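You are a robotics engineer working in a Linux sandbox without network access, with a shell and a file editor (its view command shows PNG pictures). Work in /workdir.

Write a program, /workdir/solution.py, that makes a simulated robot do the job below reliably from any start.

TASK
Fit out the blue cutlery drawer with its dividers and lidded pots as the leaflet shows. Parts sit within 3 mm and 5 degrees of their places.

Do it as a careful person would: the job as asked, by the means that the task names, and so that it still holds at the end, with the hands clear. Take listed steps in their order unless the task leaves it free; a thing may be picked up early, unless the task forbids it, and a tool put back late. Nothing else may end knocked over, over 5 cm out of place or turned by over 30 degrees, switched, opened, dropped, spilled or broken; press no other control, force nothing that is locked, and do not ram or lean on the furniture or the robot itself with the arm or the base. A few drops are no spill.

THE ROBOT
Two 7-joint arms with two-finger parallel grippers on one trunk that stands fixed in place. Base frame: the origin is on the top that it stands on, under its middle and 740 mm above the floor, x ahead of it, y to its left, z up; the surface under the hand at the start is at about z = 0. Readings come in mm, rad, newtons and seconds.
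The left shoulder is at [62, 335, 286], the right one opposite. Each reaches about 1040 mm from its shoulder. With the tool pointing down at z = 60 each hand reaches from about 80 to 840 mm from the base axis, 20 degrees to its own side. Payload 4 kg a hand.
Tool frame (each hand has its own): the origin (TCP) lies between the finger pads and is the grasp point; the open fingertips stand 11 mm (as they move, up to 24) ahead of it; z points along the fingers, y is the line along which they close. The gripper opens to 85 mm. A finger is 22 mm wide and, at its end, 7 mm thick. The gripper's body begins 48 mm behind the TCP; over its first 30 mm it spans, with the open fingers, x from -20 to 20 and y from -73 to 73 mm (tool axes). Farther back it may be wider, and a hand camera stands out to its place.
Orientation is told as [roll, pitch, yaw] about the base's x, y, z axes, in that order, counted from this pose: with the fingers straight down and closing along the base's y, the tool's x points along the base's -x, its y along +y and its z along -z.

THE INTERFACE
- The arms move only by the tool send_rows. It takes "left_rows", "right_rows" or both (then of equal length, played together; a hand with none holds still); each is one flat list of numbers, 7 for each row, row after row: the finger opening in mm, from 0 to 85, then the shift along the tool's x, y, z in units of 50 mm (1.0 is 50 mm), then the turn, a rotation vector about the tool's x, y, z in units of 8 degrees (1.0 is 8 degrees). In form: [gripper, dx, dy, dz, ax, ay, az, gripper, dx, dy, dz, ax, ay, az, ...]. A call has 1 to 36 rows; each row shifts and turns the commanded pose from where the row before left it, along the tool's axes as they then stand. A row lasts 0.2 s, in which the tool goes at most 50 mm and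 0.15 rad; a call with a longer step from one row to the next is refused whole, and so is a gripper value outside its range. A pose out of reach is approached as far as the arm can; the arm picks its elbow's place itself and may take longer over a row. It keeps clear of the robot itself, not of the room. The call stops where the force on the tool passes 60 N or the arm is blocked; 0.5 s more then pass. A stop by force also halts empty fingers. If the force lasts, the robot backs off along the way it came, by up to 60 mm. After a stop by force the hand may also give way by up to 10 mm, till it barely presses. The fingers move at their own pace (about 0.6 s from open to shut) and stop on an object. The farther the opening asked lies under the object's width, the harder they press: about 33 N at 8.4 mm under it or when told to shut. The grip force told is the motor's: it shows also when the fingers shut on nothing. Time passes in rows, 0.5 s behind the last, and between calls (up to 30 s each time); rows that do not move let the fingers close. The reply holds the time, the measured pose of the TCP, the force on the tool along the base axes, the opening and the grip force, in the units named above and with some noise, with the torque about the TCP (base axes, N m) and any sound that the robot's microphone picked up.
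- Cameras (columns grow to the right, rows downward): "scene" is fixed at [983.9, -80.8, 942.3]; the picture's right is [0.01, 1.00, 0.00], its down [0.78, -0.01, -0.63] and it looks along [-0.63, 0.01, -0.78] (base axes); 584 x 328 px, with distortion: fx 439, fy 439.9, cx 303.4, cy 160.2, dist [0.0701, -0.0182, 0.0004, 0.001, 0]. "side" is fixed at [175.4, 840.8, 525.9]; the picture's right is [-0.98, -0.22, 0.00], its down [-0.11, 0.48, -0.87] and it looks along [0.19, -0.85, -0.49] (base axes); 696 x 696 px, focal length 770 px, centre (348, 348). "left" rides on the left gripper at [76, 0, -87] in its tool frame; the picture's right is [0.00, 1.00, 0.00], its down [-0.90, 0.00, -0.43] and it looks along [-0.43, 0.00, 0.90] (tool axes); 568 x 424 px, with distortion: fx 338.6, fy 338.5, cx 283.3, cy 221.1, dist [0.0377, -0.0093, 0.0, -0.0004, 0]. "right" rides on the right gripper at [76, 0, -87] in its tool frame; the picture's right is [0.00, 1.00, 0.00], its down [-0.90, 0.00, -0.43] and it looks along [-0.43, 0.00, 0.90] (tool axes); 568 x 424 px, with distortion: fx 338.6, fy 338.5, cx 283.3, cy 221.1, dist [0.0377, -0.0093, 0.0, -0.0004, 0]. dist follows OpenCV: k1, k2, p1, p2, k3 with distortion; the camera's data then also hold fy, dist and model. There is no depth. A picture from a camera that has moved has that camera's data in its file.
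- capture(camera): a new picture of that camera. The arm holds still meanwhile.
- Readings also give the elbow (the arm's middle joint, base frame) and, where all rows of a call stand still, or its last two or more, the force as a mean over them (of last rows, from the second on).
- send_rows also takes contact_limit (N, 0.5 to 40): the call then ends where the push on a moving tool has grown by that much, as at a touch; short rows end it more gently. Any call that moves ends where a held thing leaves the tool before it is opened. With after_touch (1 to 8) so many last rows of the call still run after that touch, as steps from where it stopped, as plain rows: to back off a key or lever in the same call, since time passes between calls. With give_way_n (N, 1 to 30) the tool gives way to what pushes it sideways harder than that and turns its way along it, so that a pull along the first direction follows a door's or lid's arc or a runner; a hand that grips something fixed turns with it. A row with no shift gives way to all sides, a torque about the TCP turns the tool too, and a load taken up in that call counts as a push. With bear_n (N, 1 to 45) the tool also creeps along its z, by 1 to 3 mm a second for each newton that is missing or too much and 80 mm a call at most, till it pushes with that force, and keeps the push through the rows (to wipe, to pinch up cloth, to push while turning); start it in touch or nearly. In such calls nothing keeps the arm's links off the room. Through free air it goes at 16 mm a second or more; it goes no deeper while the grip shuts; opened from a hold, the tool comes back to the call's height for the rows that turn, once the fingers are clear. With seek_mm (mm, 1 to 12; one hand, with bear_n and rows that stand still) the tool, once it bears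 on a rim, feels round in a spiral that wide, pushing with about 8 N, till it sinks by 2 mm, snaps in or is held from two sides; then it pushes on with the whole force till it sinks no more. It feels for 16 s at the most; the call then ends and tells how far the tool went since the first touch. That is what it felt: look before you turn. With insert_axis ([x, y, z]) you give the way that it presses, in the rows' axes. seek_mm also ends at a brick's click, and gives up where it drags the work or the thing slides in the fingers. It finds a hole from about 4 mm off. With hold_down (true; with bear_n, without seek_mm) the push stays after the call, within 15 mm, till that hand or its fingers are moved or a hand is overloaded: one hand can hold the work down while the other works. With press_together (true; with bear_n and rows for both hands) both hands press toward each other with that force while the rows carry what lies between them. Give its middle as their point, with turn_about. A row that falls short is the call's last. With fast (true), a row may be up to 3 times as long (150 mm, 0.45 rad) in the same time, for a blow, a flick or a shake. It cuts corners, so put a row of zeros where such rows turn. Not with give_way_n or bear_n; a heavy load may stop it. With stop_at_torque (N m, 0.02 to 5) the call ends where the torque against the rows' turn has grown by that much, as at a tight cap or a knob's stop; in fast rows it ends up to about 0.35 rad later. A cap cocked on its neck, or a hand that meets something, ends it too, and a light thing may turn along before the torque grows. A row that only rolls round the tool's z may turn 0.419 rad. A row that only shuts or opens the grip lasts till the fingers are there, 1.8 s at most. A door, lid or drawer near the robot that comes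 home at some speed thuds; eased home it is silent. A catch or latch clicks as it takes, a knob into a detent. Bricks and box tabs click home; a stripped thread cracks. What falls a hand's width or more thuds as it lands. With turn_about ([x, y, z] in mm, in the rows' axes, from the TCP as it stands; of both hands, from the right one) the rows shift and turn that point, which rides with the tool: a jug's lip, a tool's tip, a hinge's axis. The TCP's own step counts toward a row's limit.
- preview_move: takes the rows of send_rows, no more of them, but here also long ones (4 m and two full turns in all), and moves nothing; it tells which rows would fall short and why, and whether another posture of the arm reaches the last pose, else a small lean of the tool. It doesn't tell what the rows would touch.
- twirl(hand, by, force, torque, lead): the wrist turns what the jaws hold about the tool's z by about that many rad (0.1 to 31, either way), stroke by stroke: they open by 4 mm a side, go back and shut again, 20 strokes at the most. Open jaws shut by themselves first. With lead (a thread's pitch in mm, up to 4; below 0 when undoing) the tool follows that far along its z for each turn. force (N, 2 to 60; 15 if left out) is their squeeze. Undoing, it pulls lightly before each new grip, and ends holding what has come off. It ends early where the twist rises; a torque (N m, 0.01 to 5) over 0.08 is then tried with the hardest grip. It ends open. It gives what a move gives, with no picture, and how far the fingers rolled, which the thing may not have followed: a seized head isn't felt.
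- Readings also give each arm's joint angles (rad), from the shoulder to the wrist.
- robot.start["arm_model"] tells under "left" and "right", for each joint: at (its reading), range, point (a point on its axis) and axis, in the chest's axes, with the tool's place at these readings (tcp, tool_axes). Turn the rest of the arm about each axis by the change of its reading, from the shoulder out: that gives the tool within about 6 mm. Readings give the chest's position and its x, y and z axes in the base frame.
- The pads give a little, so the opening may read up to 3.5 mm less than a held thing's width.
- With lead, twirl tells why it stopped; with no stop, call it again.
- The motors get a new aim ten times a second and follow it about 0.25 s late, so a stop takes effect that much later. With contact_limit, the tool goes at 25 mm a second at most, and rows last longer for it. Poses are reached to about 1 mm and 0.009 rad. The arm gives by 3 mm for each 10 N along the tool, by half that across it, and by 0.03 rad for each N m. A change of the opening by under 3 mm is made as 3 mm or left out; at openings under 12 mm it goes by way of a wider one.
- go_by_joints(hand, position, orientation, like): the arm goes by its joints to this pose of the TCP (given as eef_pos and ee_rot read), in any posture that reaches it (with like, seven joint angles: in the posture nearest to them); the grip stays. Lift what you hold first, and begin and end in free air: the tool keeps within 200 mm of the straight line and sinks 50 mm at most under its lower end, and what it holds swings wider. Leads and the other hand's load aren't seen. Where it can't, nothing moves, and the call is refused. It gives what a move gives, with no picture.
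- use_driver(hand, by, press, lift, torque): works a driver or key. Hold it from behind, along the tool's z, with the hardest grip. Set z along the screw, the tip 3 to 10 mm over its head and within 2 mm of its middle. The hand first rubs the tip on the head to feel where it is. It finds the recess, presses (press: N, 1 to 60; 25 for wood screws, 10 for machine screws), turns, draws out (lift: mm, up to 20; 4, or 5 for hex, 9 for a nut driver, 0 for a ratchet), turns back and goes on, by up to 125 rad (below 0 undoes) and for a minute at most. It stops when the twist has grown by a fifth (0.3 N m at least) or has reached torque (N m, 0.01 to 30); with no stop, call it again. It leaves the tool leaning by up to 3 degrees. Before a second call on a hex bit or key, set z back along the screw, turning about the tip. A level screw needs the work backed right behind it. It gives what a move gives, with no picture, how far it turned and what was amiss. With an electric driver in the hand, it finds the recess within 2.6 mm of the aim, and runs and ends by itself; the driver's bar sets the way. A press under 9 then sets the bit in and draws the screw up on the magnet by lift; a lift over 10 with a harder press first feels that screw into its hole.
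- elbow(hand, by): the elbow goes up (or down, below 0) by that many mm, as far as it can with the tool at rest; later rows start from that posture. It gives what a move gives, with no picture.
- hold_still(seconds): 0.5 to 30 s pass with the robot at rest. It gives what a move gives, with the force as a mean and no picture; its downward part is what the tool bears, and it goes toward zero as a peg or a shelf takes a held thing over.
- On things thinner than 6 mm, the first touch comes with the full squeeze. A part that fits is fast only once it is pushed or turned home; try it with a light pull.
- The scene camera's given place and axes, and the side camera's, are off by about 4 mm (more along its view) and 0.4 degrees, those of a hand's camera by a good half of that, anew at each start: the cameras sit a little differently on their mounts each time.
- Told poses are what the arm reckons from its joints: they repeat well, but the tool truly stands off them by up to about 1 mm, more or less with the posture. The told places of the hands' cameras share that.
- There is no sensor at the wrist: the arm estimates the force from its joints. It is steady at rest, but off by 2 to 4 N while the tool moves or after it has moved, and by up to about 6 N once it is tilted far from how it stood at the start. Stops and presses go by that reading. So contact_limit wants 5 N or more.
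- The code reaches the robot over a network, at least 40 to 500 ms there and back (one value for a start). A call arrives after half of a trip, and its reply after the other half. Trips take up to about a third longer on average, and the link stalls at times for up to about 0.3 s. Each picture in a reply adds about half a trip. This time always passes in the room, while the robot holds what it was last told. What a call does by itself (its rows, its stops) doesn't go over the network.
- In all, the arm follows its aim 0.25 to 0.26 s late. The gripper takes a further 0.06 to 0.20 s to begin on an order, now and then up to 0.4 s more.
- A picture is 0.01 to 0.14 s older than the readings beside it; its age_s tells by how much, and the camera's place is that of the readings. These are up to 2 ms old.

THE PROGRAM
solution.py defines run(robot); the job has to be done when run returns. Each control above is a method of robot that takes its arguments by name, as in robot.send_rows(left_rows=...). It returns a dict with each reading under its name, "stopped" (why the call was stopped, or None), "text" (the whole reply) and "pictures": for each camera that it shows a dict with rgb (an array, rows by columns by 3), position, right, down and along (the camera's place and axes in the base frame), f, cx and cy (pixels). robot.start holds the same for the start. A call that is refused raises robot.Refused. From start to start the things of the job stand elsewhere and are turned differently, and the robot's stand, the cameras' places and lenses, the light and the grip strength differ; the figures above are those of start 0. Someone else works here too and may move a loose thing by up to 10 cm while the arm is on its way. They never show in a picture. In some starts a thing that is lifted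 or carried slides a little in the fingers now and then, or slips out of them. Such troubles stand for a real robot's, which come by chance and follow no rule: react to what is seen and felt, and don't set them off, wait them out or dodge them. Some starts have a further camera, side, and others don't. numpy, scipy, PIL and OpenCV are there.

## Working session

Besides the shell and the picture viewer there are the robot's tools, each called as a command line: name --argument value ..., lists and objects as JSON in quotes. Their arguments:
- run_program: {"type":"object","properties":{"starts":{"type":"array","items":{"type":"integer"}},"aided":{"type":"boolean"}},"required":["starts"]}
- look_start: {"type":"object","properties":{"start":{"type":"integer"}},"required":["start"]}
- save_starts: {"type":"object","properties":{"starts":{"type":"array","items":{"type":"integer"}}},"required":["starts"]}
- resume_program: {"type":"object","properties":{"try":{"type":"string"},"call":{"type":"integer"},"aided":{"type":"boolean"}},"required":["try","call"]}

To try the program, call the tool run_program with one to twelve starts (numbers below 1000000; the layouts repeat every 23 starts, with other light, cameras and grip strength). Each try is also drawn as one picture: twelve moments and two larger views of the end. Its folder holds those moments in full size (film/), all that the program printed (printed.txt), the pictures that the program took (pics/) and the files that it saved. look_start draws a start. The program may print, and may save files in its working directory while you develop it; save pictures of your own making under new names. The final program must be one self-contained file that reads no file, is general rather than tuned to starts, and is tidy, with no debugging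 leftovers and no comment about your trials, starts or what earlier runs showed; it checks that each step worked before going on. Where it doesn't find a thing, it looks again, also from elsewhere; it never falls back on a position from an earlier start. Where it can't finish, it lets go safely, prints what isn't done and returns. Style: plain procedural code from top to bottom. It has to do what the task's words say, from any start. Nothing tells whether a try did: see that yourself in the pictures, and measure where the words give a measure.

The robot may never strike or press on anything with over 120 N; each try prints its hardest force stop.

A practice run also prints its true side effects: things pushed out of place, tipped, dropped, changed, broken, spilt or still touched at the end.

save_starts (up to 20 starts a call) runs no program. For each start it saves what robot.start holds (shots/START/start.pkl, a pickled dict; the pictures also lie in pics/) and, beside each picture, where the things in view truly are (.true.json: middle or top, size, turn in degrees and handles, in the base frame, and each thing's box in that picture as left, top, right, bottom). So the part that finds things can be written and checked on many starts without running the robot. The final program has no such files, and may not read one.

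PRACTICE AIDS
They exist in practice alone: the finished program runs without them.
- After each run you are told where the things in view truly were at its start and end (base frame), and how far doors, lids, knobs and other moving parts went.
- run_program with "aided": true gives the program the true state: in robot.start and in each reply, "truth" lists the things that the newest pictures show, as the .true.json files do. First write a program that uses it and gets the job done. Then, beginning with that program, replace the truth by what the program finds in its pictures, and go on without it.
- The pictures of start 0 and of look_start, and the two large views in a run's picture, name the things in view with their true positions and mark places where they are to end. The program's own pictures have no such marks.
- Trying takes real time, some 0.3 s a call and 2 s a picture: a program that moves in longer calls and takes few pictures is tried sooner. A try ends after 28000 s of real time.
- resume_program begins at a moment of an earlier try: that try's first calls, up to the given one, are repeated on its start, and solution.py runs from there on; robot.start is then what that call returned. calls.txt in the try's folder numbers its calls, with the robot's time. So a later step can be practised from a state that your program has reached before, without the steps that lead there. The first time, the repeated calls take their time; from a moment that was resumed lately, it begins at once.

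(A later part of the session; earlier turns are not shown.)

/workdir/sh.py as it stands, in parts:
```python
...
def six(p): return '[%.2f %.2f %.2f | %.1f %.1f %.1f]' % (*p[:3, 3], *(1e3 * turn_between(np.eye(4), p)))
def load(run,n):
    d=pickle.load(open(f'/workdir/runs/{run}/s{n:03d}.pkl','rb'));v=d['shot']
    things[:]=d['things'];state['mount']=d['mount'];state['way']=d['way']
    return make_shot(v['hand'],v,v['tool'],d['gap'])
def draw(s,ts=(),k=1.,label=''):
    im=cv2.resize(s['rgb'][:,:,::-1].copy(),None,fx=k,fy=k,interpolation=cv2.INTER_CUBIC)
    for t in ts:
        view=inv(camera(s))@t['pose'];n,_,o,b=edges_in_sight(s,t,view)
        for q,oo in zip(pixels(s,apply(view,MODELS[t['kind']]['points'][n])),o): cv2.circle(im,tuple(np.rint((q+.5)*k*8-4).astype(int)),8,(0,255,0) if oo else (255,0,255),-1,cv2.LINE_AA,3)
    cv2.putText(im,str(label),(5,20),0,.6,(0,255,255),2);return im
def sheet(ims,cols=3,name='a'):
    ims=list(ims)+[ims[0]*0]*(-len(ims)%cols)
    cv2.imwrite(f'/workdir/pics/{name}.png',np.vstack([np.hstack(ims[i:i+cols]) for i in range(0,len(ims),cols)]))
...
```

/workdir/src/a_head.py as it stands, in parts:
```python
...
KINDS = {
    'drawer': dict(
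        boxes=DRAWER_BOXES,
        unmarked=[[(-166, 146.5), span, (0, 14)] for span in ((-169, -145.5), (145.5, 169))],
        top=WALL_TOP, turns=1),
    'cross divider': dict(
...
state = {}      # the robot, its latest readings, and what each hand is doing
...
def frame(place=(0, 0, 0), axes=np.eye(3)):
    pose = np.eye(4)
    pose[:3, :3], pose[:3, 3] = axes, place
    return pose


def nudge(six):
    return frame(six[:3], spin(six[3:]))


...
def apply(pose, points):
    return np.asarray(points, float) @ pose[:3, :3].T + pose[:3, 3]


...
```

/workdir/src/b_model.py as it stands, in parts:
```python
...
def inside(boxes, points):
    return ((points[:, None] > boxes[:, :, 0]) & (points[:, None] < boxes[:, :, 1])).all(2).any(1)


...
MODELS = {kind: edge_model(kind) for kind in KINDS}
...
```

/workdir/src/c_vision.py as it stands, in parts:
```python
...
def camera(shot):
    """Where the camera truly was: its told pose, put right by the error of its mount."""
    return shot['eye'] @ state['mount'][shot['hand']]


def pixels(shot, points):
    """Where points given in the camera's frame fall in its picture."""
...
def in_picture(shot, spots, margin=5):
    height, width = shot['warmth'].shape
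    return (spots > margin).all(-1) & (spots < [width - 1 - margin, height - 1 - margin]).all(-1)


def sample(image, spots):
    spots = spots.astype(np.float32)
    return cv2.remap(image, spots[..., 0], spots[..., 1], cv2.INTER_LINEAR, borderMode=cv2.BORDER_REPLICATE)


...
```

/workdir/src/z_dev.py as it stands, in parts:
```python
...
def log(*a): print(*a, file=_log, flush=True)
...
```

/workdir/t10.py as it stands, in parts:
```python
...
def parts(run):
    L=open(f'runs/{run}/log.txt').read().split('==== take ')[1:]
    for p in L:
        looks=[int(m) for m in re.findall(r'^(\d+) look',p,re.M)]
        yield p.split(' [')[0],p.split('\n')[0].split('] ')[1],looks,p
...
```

View /workdir/pics/a.png

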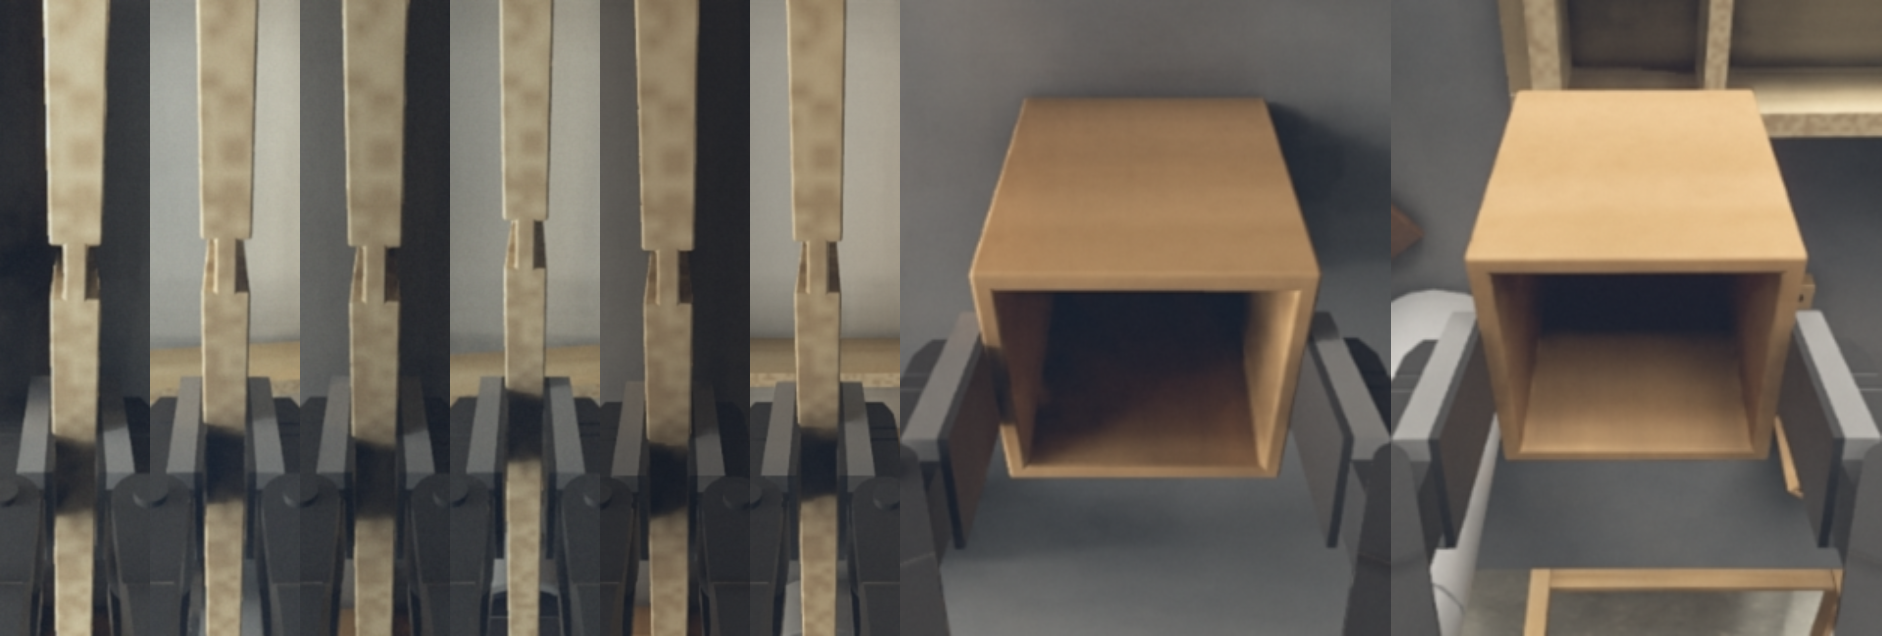

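```bash
cd /workdir; cat > t12.py <<'E'
from t10 import *
from scipy.optimize import minimize
def face(kind,s,held):
    L=KINDS[kind]['boxes'];xs=np.arange(-137,137,.4)
    P=np.array([[(x,y,45) for y in np.arange(-3,3.1,.75)] for x in xs])
    ok=np.all([inside(MODELS[kind]['boxes'],P[:,0]+[d,0,-.2]) for d in (-1.5,1.5)],0)
    q=pixels(s,apply(inv(camera(s))@s['tool']@held,P))
    ok&=in_picture(s,q,8).all(1)&(np.abs(xs)>16)
    return P[ok]
def tex(s,pose,P):
    g=s.setdefault('g',cv2.GaussianBlur(np.log(s['rgb'].astype(np.float32).mean(2)+10),(0,0),.8))
    v=sample(g,pixels(s,apply(inv(camera(s))@s['tool']@pose,P)))
    v=v-cv2.GaussianBlur(v,(1,0),0,sigmaY=6);v=v-v.mean(0)
    return np.clip(v,-.06,.06).ravel()
for run in sys.argv[1:]:
    out=[]
    for kind,head,looks,p in parts(run):
        if len(looks)<7 or 'div' not in kind or 'left the tool' in p: continue
        a=load(run,looks[2]);w=state['way'];held=w['held'];P=face(kind,a,held);ref=tex(a,held,P);b=load(run,looks[4])
        piv=frame((0,0,0),held[:3,:3])
        def mv(x): return piv@nudge([x[0],0,x[1],0,x[2]/100,0])@inv(piv)@held
        f=lambda x:-np.corrcoef(ref,tex(b,mv(x),P))[0,1]
        z=min(np.arange(-20,2,.5),key=lambda z:f([0,z,0]));c=-f([0,z,0])
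        r=minimize(f,[0,z,0],method='Nelder-Mead',options=dict(initial_simplex=np.array([0,z,0])+np.vstack([np.zeros(3),np.eye(3)*.5]),xatol=.02,fatol=1e-4))
        out.append('%s z%.1f(%.0f) [%.1f %.1f %.0f](%.0f)'%(kind[:2],z,c*100,r.x[0],r.x[1],r.x[2]*10,-r.fun*100))
    print(run[9:],' | '.join(out))
E
python t12.py $(cd runs; ls -d 013*)
```

```text
0 cr z-4.5(65) [-0.3 -4.9 4](65) | lo z0.5(89) [-0.1 0.2 -1](90) | lo z0.0(90) [0.3 0.4 -1](92) | lo z1.0(95) [-0.1 0.8 2](95) | sh z0.5(76) [1.7 -2.6 -45](78) | sh z1.5(45) [1.7 0.3 1](54)
1 cr z1.5(33) [-1.5 -0.5 4](58) | lo z0.5(84) [-0.5 -0.3 1](89) | lo z0.5(83) [-0.7 -0.2 4](90) | lo z1.0(87) [-0.1 0.7 -1](88) | sh z1.0(93) [0.2 0.8 8](96) | sh z-1.5(-39) [-1.2 -0.7 -11](-35)
10 
11 cr z-1.0(23) [2.0 1.4 -12](36) | lo z0.0(87) [0.0 -0.1 -1](88) | lo z0.0(80) [-0.3 -0.4 6](82) | lo z0.0(85) [-0.0 -0.3 1](86)
12 cr z1.5(40) [-1.0 0.6 3](49) | lo z1.0(91) [-0.3 0.6 -2](93) | lo z0.0(98) [0.0 -0.1 0](98) | lo z0.0(97) [0.1 0.2 -1](97) | sh z0.0(86) [0.0 -0.0 8](87) | sh z1.0(84) [-0.1 1.3 -5](85)
2 cr z-17.5(12) [0.0 -17.5 0](12) | lo z0.0(88) [-0.0 0.0 -3](88) | lo z0.0(90) [-0.2 -0.2 3](91) | lo z0.0(87) [-0.1 -0.3 7](88) | sh z0.5(-24) [-0.4 0.6 -3](-23) | sh z1.0(79) [1.2 -3.0 -109](83)
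3 cr z-14.0(53) [-1.4 -15.7 0](81) | lo z-3.5(93) [-0.1 -3.8 0](94) | lo z-18.0(94) [-0.1 -18.2 8](94) | lo z1.0(91) [-0.5 0.2 8](95) | sh z-1.0(92) [-0.3 -0.4 0](93) | sh z-0.5(79) [-5.8 7.0 101](84)
5 cr z0.5(61) [-1.1 -0.5 4](77) | lo z0.0(98) [-0.0 -0.1 2](98) | lo z-1.0(94) [0.4 -0.4 -0](98) | lo z0.5(89) [-0.4 0.2 2](92) | sh z-1.0(-36) [0.0 -1.0 5](-35) | sh z-1.5(89) [-0.6 -0.5 -6](92)
6 cr z-7.5(50) [1.4 -5.9 -4](71) | lo z0.0(92) [-0.2 -0.1 -0](94) | lo z-6.0(95) [0.1 -5.7 2](97)
7 cr z1.0(32) [-1.8 -1.5 30](40) | lo z0.0(93) [0.0 0.0 3](94) | lo z0.0(90) [0.1 0.1 0](90) | lo z0.5(93) [-0.3 0.0 2](95) | sh z0.5(87) [0.3 0.1 1](88)
8 cr z-0.5(55) [0.9 0.3 6](72) | lo z-0.5(97) [0.1 -0.4 2](97) | lo z0.5(95) [-0.1 0.2 -2](97) | lo z0.0(96) [-0.2 -0.0 1](98) | sh z0.0(86) [0.2 -0.1 3](87)
9 cr z-1.5(32) [1.8 1.0 -5](51) | lo z0.0(88) [-0.4 -0.6 10](89) | lo z0.5(74) [-0.3 0.1 5](76)
```

```bash
cd /workdir; cat > t13.py <<'E'
from sh import *
ims=[];i2=[]
for st in (0,10,11):
    fs=sorted(glob.glob(f'runs/013_start{st}/s*.pkl'))
    s=load(f'013_start{st}',int(fs[-1][-7:-4]))
    ims.append(draw(s))
    i2.append(cv2.applyColorMap(np.clip(s['warmth']/.2*200+40,0,255).astype(np.uint8),cv2.COLORMAP_TURBO))
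sheet(ims+i2)
E
python t13.py
```

```text
(no output)
```

View /workdir/pics/a.png

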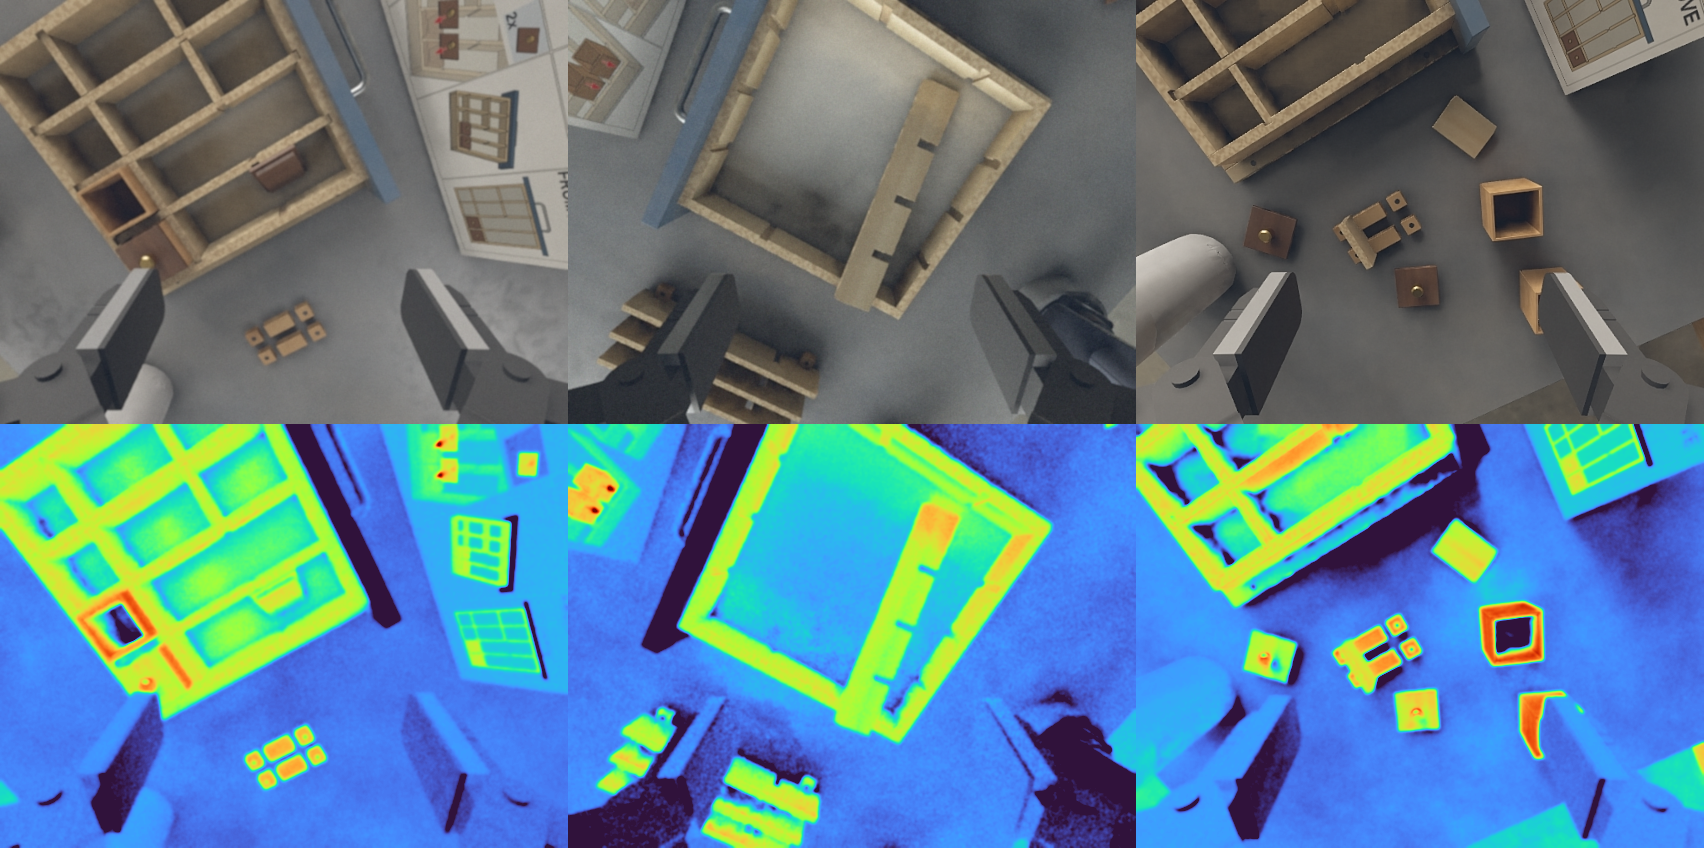

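```bash
cd /workdir; python - <<'E'
from sh import *
import re
for f in sorted(glob.glob('runs/013_start3/s*.pkl'))[:60:6]:
    s=load('013_start3',int(f[-7:-4]));print(s['hand'],six(inv(frame((76,0,-87),np.array([[0,1,0],[-.904,0,-.427],[-.427,0,.904]]).T))@inv(s['tool'])@s['eye']),s['right'])
from t10 import parts
import collections
D=collections.defaultdict(list)
for r in glob.glob('runs/013*'):
    for kind,head,looks,p in parts(r[5:]):
        for tag in ('drawer','down','final','aim','entry'):
            for i,m in enumerate(re.findall(r'## %s[^\[]*\[(.*)\]'%tag,p)): D[kind,tag,i].append([float(v) for v in m.replace('|','').split()])
for k in sorted(D):
    if k[1]!='aim': a=np.array(D[k]);print(k,len(a),np.median(a,0),np.percentile(np.abs(a-np.median(a,0)),85,axis=0))
E
grep -c swept runs/013*/log.txt | tr '\n' ' '
```

```text
left [-0.68 -0.63 0.51 | -2.1 -0.2 0.6] [-0. -1. -0.]
left [-0.66 -0.31 0.24 | -1.8 -0.1 -1.2] [ 0. -1.  0.]
right [0.26 -0.48 0.16 | -3.2 0.4 -0.5] [ 0.71 -0.71 -0.  ]
right [-0.24 -0.45 0.13 | -1.4 -0.4 0.1] [-0. -1.  0.]
left [-0.69 0.91 0.76 | -3.2 -1.3 -1.0] [-1. -0.  0.]
left [-0.74 -0.37 0.18 | -2.1 0.1 -0.6] [-0. -1.  0.]
left [-0.68 -0.57 0.17 | -3.5 -0.9 -0.8] [-0.01 -1.    0.  ]
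left [-0.84 -0.31 0.25 | -2.3 -0.7 0.4] [-0. -1. -0.]
left [-0.71 -0.46 0.59 | -1.9 -0.1 -1.2] [ 0. -1.  0.]
left [-0.66 1.03 0.76 | -3.7 -0.2 -0.5] [-1.  0. -0.]
('cross divider', 'down', 0) 11 [ 0.16  0.11  1.1   0.   -1.4   0.4 ] [ 0.64  0.38 21.8   2.    2.25  3.95]
('cross divider', 'drawer', 0) 11 [-0.14  0.55  0.    0.    0.    0.4 ] [0.77 1.42 0.   0.   0.   2.05]
('cross divider', 'drawer', 1) 11 [-0.1   0.34  0.    0.    0.    0.  ] [0.36 0.32 0.   0.   0.   0.45]
('cross divider', 'entry', 0) 11 [ 0.08  0.21 44.4   0.    0.    0.8 ] [0.28 0.36 0.5  1.   1.7  4.25]
('cross divider', 'final', 0) 11 [-0.46 -0.19 -0.25 -1.    3.   -1.  ] [ 1.29  0.48  1.82  4.3  12.15  1.85]
('lid', 'down', 0) 8 [ 0.21  0.01 -0.79 -0.9  -0.9  -1.2 ] [0.33 0.29 0.75 2.68 2.09 4.68]
('lid', 'drawer', 0) 8 [0.02 0.46 0.   0.   0.   0.35] [0.46 0.58 0.   0.   0.   1.63]
('lid', 'drawer', 1) 8 [-0.08 -0.41  0.    0.    0.   -0.2 ] [0.53 0.52 0.   0.   0.   1.19]
('lid', 'entry', 0) 8 [-0.15  0.23  0.32  0.5   0.25 -1.2 ] [0.33 0.52 5.09 4.69 1.55 4.35]
('lid', 'final', 0) 8 [ 0.77  0.1  -1.4   0.65 -9.6   1.55] [ 1.61  1.41  2.25  8.07 14.6   3.5 ]
('long divider', 'down', 0) 31 [ 0.22 -0.05  1.    0.   -1.   -0.5 ] [ 0.6   0.49 16.3   4.    2.85  2.95]
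('long divider', 'drawer', 0) 31 [ 0.09 -0.1   0.    0.    0.    0.  ] [0.34 0.7  0.   0.   0.   1.3 ]
('long divider', 'drawer', 1) 31 [-0.16  0.    0.    0.    0.    0.  ] [0.32 0.57 0.   0.   0.   0.75]
('long divider', 'entry', 0) 31 [ 0.04  0.01 44.3   0.   -0.1  -0.5 ] [0.45 0.58 0.41 4.5  3.6  3.2 ]
('long divider', 'final', 0) 31 [ 0.26 -0.06  2.27  0.3  -1.1   0.3 ] [ 1.02  0.52  2.92  2.   18.3   1.8 ]
('pot', 'down', 0) 10 [ 0.08 -0.11 -0.66 -0.25  1.75  0.1 ] [0.62 0.84 0.75 2.39 2.24 5.38]
('pot', 'drawer', 0) 10 [-0.07  0.23  0.    0.    0.    0.15] [0.71 1.8  0.   0.   0.   3.04]
('pot', 'drawer', 1) 10 [ 0.15 -0.36  0.    0.    0.   -0.15] [0.37 0.43 0.   0.   0.   0.61]
('pot', 'entry', 0) 10 [ 0.12  0.11 44.16 -0.55  0.65  0.  ] [0.69 0.74 0.57 5.04 2.96 6.11]
('pot', 'final', 0) 10 [-0.15 -0.39 -1.3   2.25  5.75 -0.1 ] [0.57 1.   0.67 7.86 8.55 3.78]
('short divider', 'down', 0) 14 [-0.33 -0.31  1.11  0.    0.4   0.35] [0.91 0.57 2.44 3.95 2.81 4.36]
('short divider', 'drawer', 0) 14 [ 0.2  -0.08  0.    0.    0.   -0.8 ] [0.38 1.   0.   0.   0.   1.91]
('short divider', 'drawer', 1) 14 [-0.26  0.21  0.    0.    0.   -0.2 ] [0.25 0.4  0.   0.   0.   0.82]
('short divider', 'entry', 0) 14 [ 0.23 -0.06 44.05  0.    0.6   0.05] [0.25 0.28 0.35 3.2  2.21 4.75]
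('short divider', 'final', 0) 12 [-0.14 -0.18  4.44  0.7  -4.4   1.3 ] [ 0.62  0.65  3.05  2.85 12.24  2.84]
runs/013_start0/log.txt:0 runs/013_start1/log.txt:1 runs/013_start10/log.txt:0 runs/013_start11/log.txt:0 runs/013_start12/log.txt:0 runs/013_start2/log.txt:0 runs/013_start3/log.txt:2 runs/013_start5/log.txt:1 runs/013_start6/log.txt:0 runs/013_start7/log.txt:0 runs/013_start8/log.txt:0 runs/013_start9/log.txt:0 
```

```bash
cd /workdir; ls; ls src runs; wc -l src/*.py; cat build.sh; cat src/a_head.py src/b_model.py
```

```text
__pycache__
ba.py
base.py
build.sh
cam.py
dev_survey.py
kin.py
lay.py
lf.py
mon.py
off.py
ov.py
pics
plan.py
rect.py
runs
sh.py
shots
solution.py
src
start0
sv.py
t1.py
t10.py
t11.py
t12.py
t13.py
t2.py
t3.py
t4.py
t5.py
t6.py
t7.py
t8.py
t8b.py
t9.py
vis.py
runs:
003_start1
004_start1
005_start1
006_start1
007_start1
008_start1
009_start0
009_start2
009_start3
009_start5
010_start10
010_start11
010_start13
010_start14
010_start21
010_start22
010_start23
010_start28
010_start3
010_start4
010_start6
010_start8
011_start1
011_start4
012_start1
013_start0
013_start1
013_start10
013_start11
013_start12
013_start2
013_start3
013_start5
013_start6
013_start7
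013_start8
013_start9

src:
a_head.py
b_model.py
c_vision.py
d_find.py
e_arm.py
f_plan.py
g_job.py
z_dev.py
  143 src/a_head.py
   74 src/b_model.py
  217 src/c_vision.py
   33 src/d_find.py
  146 src/e_arm.py
   71 src/f_plan.py
  151 src/g_job.py
   59 src/z_dev.py
  894 total
#!/bin/bash
cd /workdir; cat src/[a-y]_*.py > solution.py; if [ "$1" != final ]; then cat src/z_dev.py >> solution.py; fi; python -m py_compile solution.py
"""Fit out the cutlery drawer with its dividers and lidded pots, as the leaflet shows.

Every thing is found by fitting a model of its edges to the pictures of the hand cameras.
Lengths are in mm, angles in rad unless said otherwise, and poses are 4 x 4 matrices in the
base frame. The drawer's frame lies on the table under the middle of its inside, with x
toward the blue front. A part's frame lies in the middle of its underside, with x along it.
"""
import itertools

import cv2
import numpy as np
from numpy.linalg import inv, norm
from scipy.spatial.transform import Rotation

# ------------------------------------------------------------------ the kit and the leaflet

FLOOR, WALL_TOP, DIVIDER_TOP, POT_TOP = 8., 57.3, 53., 72.

DRAWER_BOXES = [[(-146.5, 146.5), (-145.5, 145.5), (0, FLOOR)], [(146.5, 164), (-173, 173), (0, 79.5)]]
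for side in (-1, 1):
    DRAWER_BOXES.append([(side * 138.5, side * 146.5), (-145.5, 145.5), (FLOOR, WALL_TOP)])
    DRAWER_BOXES.append([(-138.5, 138.5), (side * 137.5, side * 145.5), (FLOOR, WALL_TOP)])
    for span in ((-137.5, -74), (-64, -5), (5, 64), (74, 137.5)):
        DRAWER_BOXES.append([(side * 134.5, side * 138.5), span, (FLOOR, WALL_TOP)])
    for span in ((-134.5, -75), (-65, 40), (50, 134.5)):
        DRAWER_BOXES.append([span, (side * 133.5, side * 137.5), (FLOOR, WALL_TOP)])

BOARD = (-4.5, 4.5)
SQUARE = (-28.5, 28.5)

# boxes, unmarked: the shape, with and without edges to fit. top: height of the outline that is searched for. turns: how many ways
# round it is the same. width, opening, tips: the jaws' gap on it, their gap on the way to
# it, and the height that the fingertips go down to.
KINDS = {
    'drawer': dict(
        boxes=DRAWER_BOXES,
        unmarked=[[(-166, 146.5), span, (0, 14)] for span in ((-169, -145.5), (145.5, 169))],
        top=WALL_TOP, turns=1),
    'cross divider': dict(
        boxes=[[(-137, 137), BOARD, (0, 22.5)]]
        + [[span, BOARD, (22.5, 45)] for span in ((-137, -74), (-64, -5), (5, 64), (74, 137))],
        top=45, turns=2, width=9, opening=30, tips=17),
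    'long divider': dict(
        boxes=[[span, BOARD, (0, 45)] for span in ((-138, -75), (-65, 40), (50, 138))]
        + [[(-75, -65), BOARD, (22.5, 45)], [(40, 50), (-2, 2), (0, 45)]],
        top=45, turns=1, width=9, opening=30, tips=19),
    'short divider': dict(
        boxes=[[(-32, 32), BOARD, (0, 45)]],
        top=45, turns=2, width=9, opening=30, tips=19),
    'pot': dict(
        boxes=[[SQUARE, SQUARE, (0, 4)]]
        + [[SQUARE, span, (4, 64)] for span in ((-28.5, -24.5), (24.5, 28.5))]
        + [[span, SQUARE, (4, 64)] for span in ((-28.5, -24.5), (24.5, 28.5))],
        top=64, turns=4, width=57, opening=78, tips=52),
    'lid': dict(
        boxes=[[SQUARE, SQUARE, (5, 10)]],
        unmarked=[[(-8, 8), (-8, 8), (10, 26)], [(-23.5, 23.5), (-23.5, 23.5), (0, 5)]],
        top=10, turns=4, width=16, opening=40, tips=12.5),
}

# The leaflet's steps: the kind, its places (x, y, turn in degrees) in the drawer, the height
# of its underside when it is home, and the height at which it first meets a rim.
STEPS = [
    ('cross divider', [(-70, 0, 90)], FLOOR, WALL_TOP),
    ('long divider', [(0, -69, 0), (0, 0, 0), (0, 69, 0)], FLOOR, WALL_TOP),
    ('short divider', [(45, 34.5, 90), (45, 103.5, 90)], FLOOR, WALL_TOP),
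    ('pot', [(-104.5, -103.5, 0), (-104.5, -34.5, 0)], FLOOR, WALL_TOP),
    ('lid', [(-104.5, -103.5, 0), (-104.5, -34.5, 0)], POT_TOP - 5, POT_TOP),
]

HANDS = ('left', 'right')
FINGERS_DOWN = np.diag([-1., 1., -1.])
TRAVEL_HEIGHT = 220.

state = {}      # the robot, its latest readings, and what each hand is doing
things = []     # every thing that has been found: kind, model, pose


class Trouble(Exception):
    """A step did not work."""


# ------------------------------------------------------------------ poses

def spin(vector):
    return cv2.Rodrigues(np.asarray(vector, float))[0]


def frame(place=(0, 0, 0), axes=np.eye(3)):
    pose = np.eye(4)
    pose[:3, :3], pose[:3, 3] = axes, place
    return pose


def nudge(six):
    return frame(six[:3], spin(six[3:]))


def flat(x, y, turn=0., z=0.):
    return frame((x, y, z), spin((0, 0, turn)))


def raised(pose, by):
    return frame((0, 0, by)) @ pose


def at_height(pose, z):
    return raised(pose, z - pose[2, 3])


def apply(pose, points):
    return np.asarray(points, float) @ pose[:3, :3].T + pose[:3, 3]


def turn_between(a, b):
    """The rotation vector from pose a to pose b, in a's axes."""
    return Rotation.from_matrix(a[:3, :3].T @ b[:3, :3]).as_rotvec()


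def distance(a, b):
    return norm(a[:3, 3] - b[:3, 3])


def heading(pose):
    return np.arctan2(pose[1, 0], pose[0, 0])


def tool_pose(x, y, z, turn=0., lean=0.):
    """Fingers down and the camera toward +x, then leaned to raise the camera and turned (degrees)."""
    axes = spin((0, 0, np.radians(turn) + np.pi)) @ spin((0, np.radians(lean), 0)) @ FINGERS_DOWN
    return frame((x, y, z), axes)


def same_poses(thing, pose):
    """All poses in which the thing looks as it does in this one."""
    turns = KINDS[thing['kind']]['turns']
    return [pose @ flat(0, 0, 2 * np.pi * k / turns) for k in range(turns)]


def nearest_twin(thing, pose, like):
    return min(same_poses(thing, pose), key=lambda twin: norm(turn_between(twin, like)))


# ------------------------------------------------------------------ models made of boxes

def inside(boxes, points):
    return ((points[:, None] > boxes[:, :, 0]) & (points[:, None] < boxes[:, :, 1])).all(2).any(1)


def face_width(boxes, point, normal, across):
    """How far the face with this normal runs on from a point on its edge."""
    steps = np.arange(.25, 40, .5)
    on_face = point + steps[:, None] * across
    runs = inside(boxes, on_face - .1 * normal) & ~inside(boxes, on_face + .1 * normal)
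    return steps[np.argmin(np.append(runs[:-1], False))]


def edge_model(kind):
    """Points along the edges of a kind's boxes, each with its two faces' normals and extents."""
    boxes = np.sort(np.array(KINDS[kind]['boxes'], float), 2)
    whole = np.sort(np.array(KINDS[kind]['boxes'] + KINDS[kind].get('unmarked', []), float), 2)
    spacing = 6 if kind == 'drawer' else 3
    unit, rows, shares = np.eye(3), [], []
    quarters = list(itertools.product((-1, 1), (-1, 1)))
    for k in range(3):
        i, j = (k + 1) % 3, (k + 2) % 3
        stations = np.arange(boxes[:, k].min() + .25, boxes[:, k].max(), .5)
        for a, b in itertools.product(np.unique(boxes[:, i]), np.unique(boxes[:, j])):
            line = stations[:, None] * unit[k] + a * unit[i] + b * unit[j]
            filled = np.array([inside(boxes, line + .1 * (p * unit[i] + q * unit[j])) for p, q in quarters]).T
            for run in np.split(np.arange(len(line)), np.flatnonzero((filled[1:] != filled[:-1]).any(1)) + 1):
                pattern = filled[run[0]]
                if pattern.sum() % 2 == 0:
                    continue
                outward = -1 if pattern.sum() == 1 else 1
                p, q = quarters[np.argmax(pattern == (outward < 0))]
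                n1, n2 = outward * p * unit[i], outward * q * unit[j]
                middle, length = line[run].mean(0), len(run) / 2
                f1 = outward * n2 * face_width(boxes, middle, n1, outward * n2)
                f2 = outward * n1 * face_width(boxes, middle, n2, outward * n1)
                count = max(1, int(length / spacing))
                for along in (np.arange(count) - (count - 1) / 2) * spacing:
                    rows.append([middle + along * unit[k], unit[k], n1, n2, f1, f2])
                    shares.append(count ** -.5)
    rows = np.array(rows)
    return dict(boxes=whole, points=rows[:, 0], along=rows[:, 1], normals=rows[:, 2:4], faces=rows[:, 4:6],
                shares=np.array(shares))


MODELS = {kind: edge_model(kind) for kind in KINDS}


def tip_ahead(gap):
    """How far the fingertips stand ahead of the TCP at this opening."""
    return np.sqrt(57 ** 2 - (gap / 2 - 6) ** 2) - 32.7


def finger_boxes(gap):
    tip, half = tip_ahead(gap), gap / 2
    one = np.array([[(-11, 11), (half, half + 7), (tip - 14, tip)],
                    [(-11, 11), (half, half + 15), (tip - 38, tip - 14)],
                    [(-19, 19), (half - 1, half + 22), (tip - 75, tip - 37)],
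                    [(-16, 16), (half + 12, min(half + 55, 75)), (-90, tip - 46)]])
    other = one.copy()
    other[:, 1] = -one[:, 1, ::-1]
    return np.vstack([one, other])


def hidden(boxes, eye, points):
    """Which of the points the boxes hide from the eye."""
    rays = (points - eye)[:, None]
    rays = np.where(np.abs(rays) < 1e-9, 1e-9, rays)
    low, high = (boxes[:, :, 0] - eye) / rays, (boxes[:, :, 1] - eye) / rays
    enter, leave = np.minimum(low, high).max(2), np.maximum(low, high).min(2)
    return ((enter < leave) & (enter < 1) & (leave > 0)).any(1)
```

```bash
cd /workdir; cat src/c_vision.py src/d_find.py
```

```text
# ------------------------------------------------------------------ seeing

COLUMN = np.array([[(-42., 42), (-42, 42), (0, 340)]])
LIGHT_AND_COLOUR = np.float32([[.6, 1.5, .4], [.6, 0, -.8], [.6, -1.5, .4]])


def make_shot(hand, picture, tool, gap):
    axes = np.array([picture['right'], picture['down'], picture['along']]).T
    rgb = picture['rgb'].astype(np.float32)
    rgb *= 100 / max(rgb.mean(), 20)
    soft = cv2.GaussianBlur(rgb, (0, 0), 1.)
    tints = (soft[..., :2] - soft[..., 2:]) / (soft.sum(2, keepdims=True) + 30)
    warmth, yellow = np.moveaxis(tints - np.percentile(tints, 35, axis=(0, 1)), 2, 0).astype(np.float32)
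    return dict(picture, hand=hand, tool=tool, image=rgb @ LIGHT_AND_COLOUR, warmth=warmth, yellow=yellow,
                eye=frame(picture['position'], Rotation.from_matrix(axes).as_matrix()),
                fingers=finger_boxes(gap) + [-1.5, 1.5])


def camera(shot):
    """Where the camera truly was: its told pose, put right by the error of its mount."""
    return shot['eye'] @ state['mount'][shot['hand']]


def pixels(shot, points):
    """Where points given in the camera's frame fall in its picture."""
    depth = np.maximum(points[..., 2], 1.)
    x, y = np.clip(points[..., 0] / depth, -1.5, 1.5), np.clip(points[..., 1] / depth, -1.5, 1.5)
    k1, k2, p1, p2, k3 = shot.get('dist', np.zeros(5))
    r = x * x + y * y
    swell = 1 + r * (k1 + r * (k2 + r * k3))
    x, y = x * swell + 2 * p1 * x * y + p2 * (r + 2 * x * x), y * swell + p1 * (r + 2 * y * y) + 2 * p2 * x * y
    return np.stack([shot['cx'] + shot['f'] * x, shot['cy'] + shot.get('fy', shot['f']) * y], -1)


def in_picture(shot, spots, margin=5):
    height, width = shot['warmth'].shape
    return (spots > margin).all(-1) & (spots < [width - 1 - margin, height - 1 - margin]).all(-1)


def sample(image, spots):
    spots = spots.astype(np.float32)
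    return cv2.remap(image, spots[..., 0], spots[..., 1], cv2.INTER_LINEAR, borderMode=cv2.BORDER_REPLICATE)


def screened(shot, points, but=None):
    """Which points (base frame) the fingers, the arms' columns or a known thing hide from the camera."""
    screens = [(shot['fingers'], shot['tool'])] + [(COLUMN, flat(*shoulder(hand)[:2])) for hand in HANDS]
    screens += [(MODELS[thing['kind']]['boxes'] + [-.5, .5], thing['pose']) for thing in things if thing is not but]
    eye, covered = camera(shot)[:3, 3], np.zeros(len(points), bool)
    for boxes, pose in screens:
        start, ends = apply(inv(pose), eye), apply(inv(pose), points)
        near = hidden(np.stack([boxes[:, :, 0].min(0), boxes[:, :, 1].max(0)], 1)[None], start, ends)
        covered[near] |= hidden(boxes, start, ends[near])
    return covered


def edges_in_sight(shot, thing, view):
    """The thing's edge points that the picture shows, when view is its pose in the camera's frame.

    Gives their numbers, their normals in the picture, whether they lie on the thing's outline,
    and whether another edge runs so close that the two blur into one.
    """
    model = MODELS[thing['kind']]
    points, eye = model['points'], inv(view)[:3, 3]
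    ahead = apply(view, points)
    spots = pixels(shot, ahead)
    along = pixels(shot, apply(view, points + model['along'])) - spots
    scale = norm(along, axis=1)
    normals = along[:, ::-1] * [1, -1] / np.maximum(scale, 1e-6)[:, None]
    facing = np.einsum('nkj,nj->nk', model['normals'], eye - points) > 0
    far_sides = pixels(shot, apply(view, points[:, None] + model['faces'])) - spots[:, None]
    widths = np.einsum('nkj,nj->nk', far_sides, normals)
    blurred, outline = (facing & (np.abs(widths) < 3)).any(1), ~facing.all(1)
    seen = (ahead[:, 2] > 20) & in_picture(shot, spots) & facing.any(1) & (outline | ~blurred)
    seen &= scale * ahead[:, 2] / shot['f'] > .25
    seen[seen] = ~hidden(model['boxes'], eye, (points + .15 * model['normals'].sum(1))[seen])
    seen[seen] = ~screened(shot, apply(camera(shot), ahead[seen]), thing)
    normals *= np.where(outline, -np.sign((widths * facing).sum(1)), 1)[:, None]
    return np.flatnonzero(seen), normals[seen], outline[seen], blurred[seen]


def edge_offsets(shot, spots, normals, reach):
    """How far along each normal the clearest near edge lies (px), and how clear it is (0 to 1)."""
    steps = np.arange(-np.ceil(reach) - 2, np.ceil(reach) + 2.01, .5)
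    across = spots[:, None] + steps[None, :, None] * normals[:, None]
    along = (normals[:, ::-1] * [1, -1])[:, None]
    profile = sum(sample(shot['image'], across + k * along) for k in range(-2, 3)) / 5
    slope = norm(profile[:, 4:] + profile[:, 3:-1] - profile[:, 1:-3] - profile[:, :-4], axis=2) / 3
    steps = steps[2:-2]
    peaks = (slope[:, 1:-1] >= slope[:, :-2]) & (slope[:, 1:-1] > slope[:, 2:])
    merit = peaks * slope[:, 1:-1] * np.exp(-(steps[1:-1] / reach) ** 2)
    rows, best = np.arange(len(spots)), merit.argmax(1) + 1
    before, peak, after = slope[rows, best - 1], slope[rows, best], slope[rows, best + 1]
    offsets = steps[best] + .25 * (before - after) / np.minimum(before - 2 * peak + after, -1e-6)
    found = merit.max(1) > 0
    return offsets * found, np.clip(peak / 10, 0, 1) ** 2 * found


def fit(shots, thing, spread, pivot=None, capture=3., mount_spread=(0,) * 6):
    """Fit the thing's edges to the pictures, starting from its pose.

    spread tells how unsure that pose is along and about the pivot's axes (the thing's own, if
    none is given); capture is how far off an edge may be. With mount_spread, the error of the
    camera's mount is fitted too. Gives the pose, and how far the mount must be put right.
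    """
    points = MODELS[thing['kind']]['points']
    pivot = thing['pose'] if pivot is None else pivot
    rest = inv(pivot) @ thing['pose']
    spread = np.array([*spread, *mount_spread], float)
    free = np.flatnonzero(spread)
    x = np.zeros(12)

    def view(shot, x):
        change = x * spread
        return inv(camera(shot) @ nudge(change[6:])) @ pivot @ nudge(change[:6]) @ rest

    for share in (1, .7, .45, .3, 0, 0):
        errors, slopes, weights, limits = [], [], [], []
        for shot in shots:
            numbers, normals, outline, blurred = edges_in_sight(shot, thing, view(shot, x))
            if len(numbers) < 6:
                continue
            ahead = apply(view(shot, x), points[numbers])
            spots = pixels(shot, ahead)
            reach = np.clip(share * capture * shot['f'] / np.median(ahead[:, 2]), 2, 30)
            offsets, clear = edge_offsets(shot, spots, normals, reach)
            moved = [pixels(shot, apply(view(shot, x + 1e-3 * np.eye(12)[k]), points[numbers])) for k in free]
            slopes.append(((np.array(moved) - spots) * normals).sum(2).T / 1e-3)
            errors.append(-offsets)
            weights.append(clear * np.where(blurred, .2, 1) * np.where(outline | (share < .5), 1, .1))
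            limits.append(np.full(len(numbers), reach / 3))
        if not errors:
            break
        errors, slopes, weights, limits = map(np.concatenate, (errors, slopes, weights, limits))
        step = np.zeros(len(free))
        for slack in (3, 2, 1, 1, 1, 1):
            trust = weights / (1 + ((errors + slopes @ step) / (slack * limits)) ** 2) ** 2 / .25
            step = -np.linalg.solve(slopes.T * trust @ slopes + np.eye(len(free)), slopes.T * trust @ errors + x[free])
        x[free] += step
    return pivot @ nudge((x * spread)[:6]) @ rest, nudge((x * spread)[6:])


def likeness(shot, thing):
    """How well the picture bears the thing out (0 to 1), or None if it hardly shows its place."""
    model = MODELS[thing['kind']]
    view = inv(camera(shot)) @ thing['pose']
    numbers, normals, outline, blurred = edges_in_sight(shot, thing, view)
    if outline.sum() < 20:
        return None
    spots = pixels(shot, apply(view, model['points'][numbers]))
    offsets, clear = edge_offsets(shot, spots, normals, 3)
    hits = np.minimum(3 * clear, 1) * np.exp(-(offsets / np.where(blurred, 2, 1.3)) ** 4)
    weights = model['shares'][numbers] * np.where(outline, 1, .3)
    wooden = sample(shot['warmth'], (spots - 2 * normals)[None, outline]) > .02
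    value = np.average(hits, weights=weights) * min(1, wooden.mean() / .6)
    if thing['kind'] == 'lid':
        ring = np.array([(np.cos(a), np.sin(a), 0) for a in np.arange(8) * np.pi / 4])
        knob, plate = sample(shot['yellow'], pixels(shot, apply(view, [ring * 4 + (0, 0, 26), ring * 23 + (0, 0, 10)])))
        value *= np.clip(.7 + 15 * (knob.mean() - np.median(plate)), .6, 1)
    return value


def overall_likeness(shots, thing):
    """The mean likeness in the two pictures that show the thing best."""
    values = sorted(value for value in (likeness(shot, thing) for shot in shots) if value is not None)
    return np.mean(values[-2:]) if values else 0.


def outline_spots(shots, kind, area, count):
    """Likely poses of a kind within an area (x0, x1, y0, y1).

    The pictures are laid onto the level of the kind's top, where its outline has its true shape.
    """
    model, top = MODELS[kind], KINDS[kind]['top']
    cell = 3. if kind == 'drawer' else 2.
    chosen = np.isclose(model['points'][:, 2], top) & (model['normals'][:, :, 2].sum(1) == 1)
    points, along, shares = model['points'][chosen], model['along'][chosen], model['shares'][chosen]
    inward = model['faces'][chosen].sum(1) * [1, 1, 0]
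    inward /= norm(inward, axis=1)[:, None]
    radius = int(norm(points[:, :2], axis=1).max() / cell) + 5
    xs, ys = (np.arange(low - radius * cell, high + radius * cell, cell) for low, high in (area[:2], area[2:]))
    level = np.stack(np.broadcast_arrays(xs[:, None], ys, top), -1)
    layers, views = np.zeros((3, len(xs), len(ys)), np.float32), 0
    for shot in shots:
        spots = pixels(shot, apply(inv(camera(shot)), level))
        eye, coarse = camera(shot)[:3, 3], level[::3, ::3]
        behind = eye + (coarse - eye) * (eye[2] - FLOOR - 1) / (eye[2] - top)
        covered = screened(shot, behind.reshape(-1, 3)).reshape(coarse.shape[:2])
        valid = in_picture(shot, spots) & ~covered.repeat(3, 0).repeat(3, 1)[:len(xs), :len(ys)]
        laid = cv2.GaussianBlur(sample(cv2.GaussianBlur(shot['image'], (0, 0), .8), spots), (0, 0), .6)
        dx, dy = cv2.Sobel(laid, cv2.CV_32F, 0, 1) / 8, cv2.Sobel(laid, cv2.CV_32F, 1, 0) / 8
        power = (dx * dx + dy * dy).sum(2) + 9 ** 2
        layers += valid * np.array([(dy * dy - dx * dx).sum(2) / power, -2 * (dx * dy).sum(2) / power,
                                    np.clip(sample(shot['warmth'], spots) / .04, 0, 1)])
        views = views + valid
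    layers /= np.maximum(views, 1).astype(np.float32)
    best, best_turn = np.zeros(layers.shape[1:]), np.zeros(layers.shape[1:])
    for turn in np.arange(0, 2 * np.pi / max(KINDS[kind]['turns'], 2), min(.08, 1.6 / radius)):
        angles = 2 * (np.arctan2(along[:, 1], along[:, 0]) + turn)
        sums = []
        for layer, where, values in ((0, points, np.cos(angles)), (1, points, np.sin(angles)),
                                     (2, points + 2 * inward, 1), (2, points - 5 * inward, 1)):
            kernel = np.zeros((2 * radius + 1,) * 2, np.float32)
            np.add.at(kernel, tuple(np.rint(apply(flat(0, 0, turn), where)[:, :2] / cell + radius).astype(int).T), values * shares)
            sums.append(cv2.filter2D(layers[layer], -1, kernel / shares.sum(), borderType=cv2.BORDER_CONSTANT))
        score = (sums[0] + sums[1]) * sums[2] * (1 - .3 * sums[3])
        best_turn[score > best] = turn
        best = np.maximum(best, score)
    best[:radius] = best[-radius:] = best[:, :radius] = best[:, -radius:] = 0
    poses = []
    while len(poses) < count and best.max() > .12:
        i, j = np.unravel_index(best.argmax(), best.shape)
        poses.append(flat(xs[i], ys[j], best_turn[i, j]))
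        best[(np.abs(apply(inv(poses[-1]), level)[..., :2]) < np.maximum(.6 * points[:, :2].max(0), 7)).all(2)] = 0
    return poses


# ------------------------------------------------------------------ finding things

ON_TABLE = (4, 4, .15, .002, .002, .06)


def overlaps(thing, other):
    """Whether the two would stand in each other."""
    points = apply(inv(other['pose']) @ thing['pose'], MODELS[thing['kind']]['points'])
    boxes = MODELS[other['kind']]['boxes']
    return inside(np.stack([boxes[:, :, 0].min(0) - 2, boxes[:, :, 1].max(0) + 2], 1)[None], points).any()


def search(shots, kinds, area):
    """Add to the known things those of these kinds that the pictures show standing in the area."""
    found = []
    for kind in kinds:
        for pose in outline_spots(shots, kind, area, 7):
            for turn in (0, np.pi)[:1 + (KINDS[kind]['turns'] == 1)]:
                thing = dict(kind=kind, pose=pose @ flat(0, 0, turn), home=False, failed=[])
                thing['pose'] = fit(shots, thing, ON_TABLE)[0]
                found.append((overall_likeness(shots, thing), thing))
    for value, thing in sorted(found, key=lambda pair: -pair[0]):
        if value > .66 and missing(thing['kind']) and not any(overlaps(thing, other) for other in things):
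            thing['value'] = value
            things.append(thing)


def missing(kind):
    """How many parts of this kind have still to be found."""
    wanted = sum(len(places) for name, places, _, _ in STEPS if name == kind)
    return wanted - sum(thing['kind'] == kind for thing in things)
```

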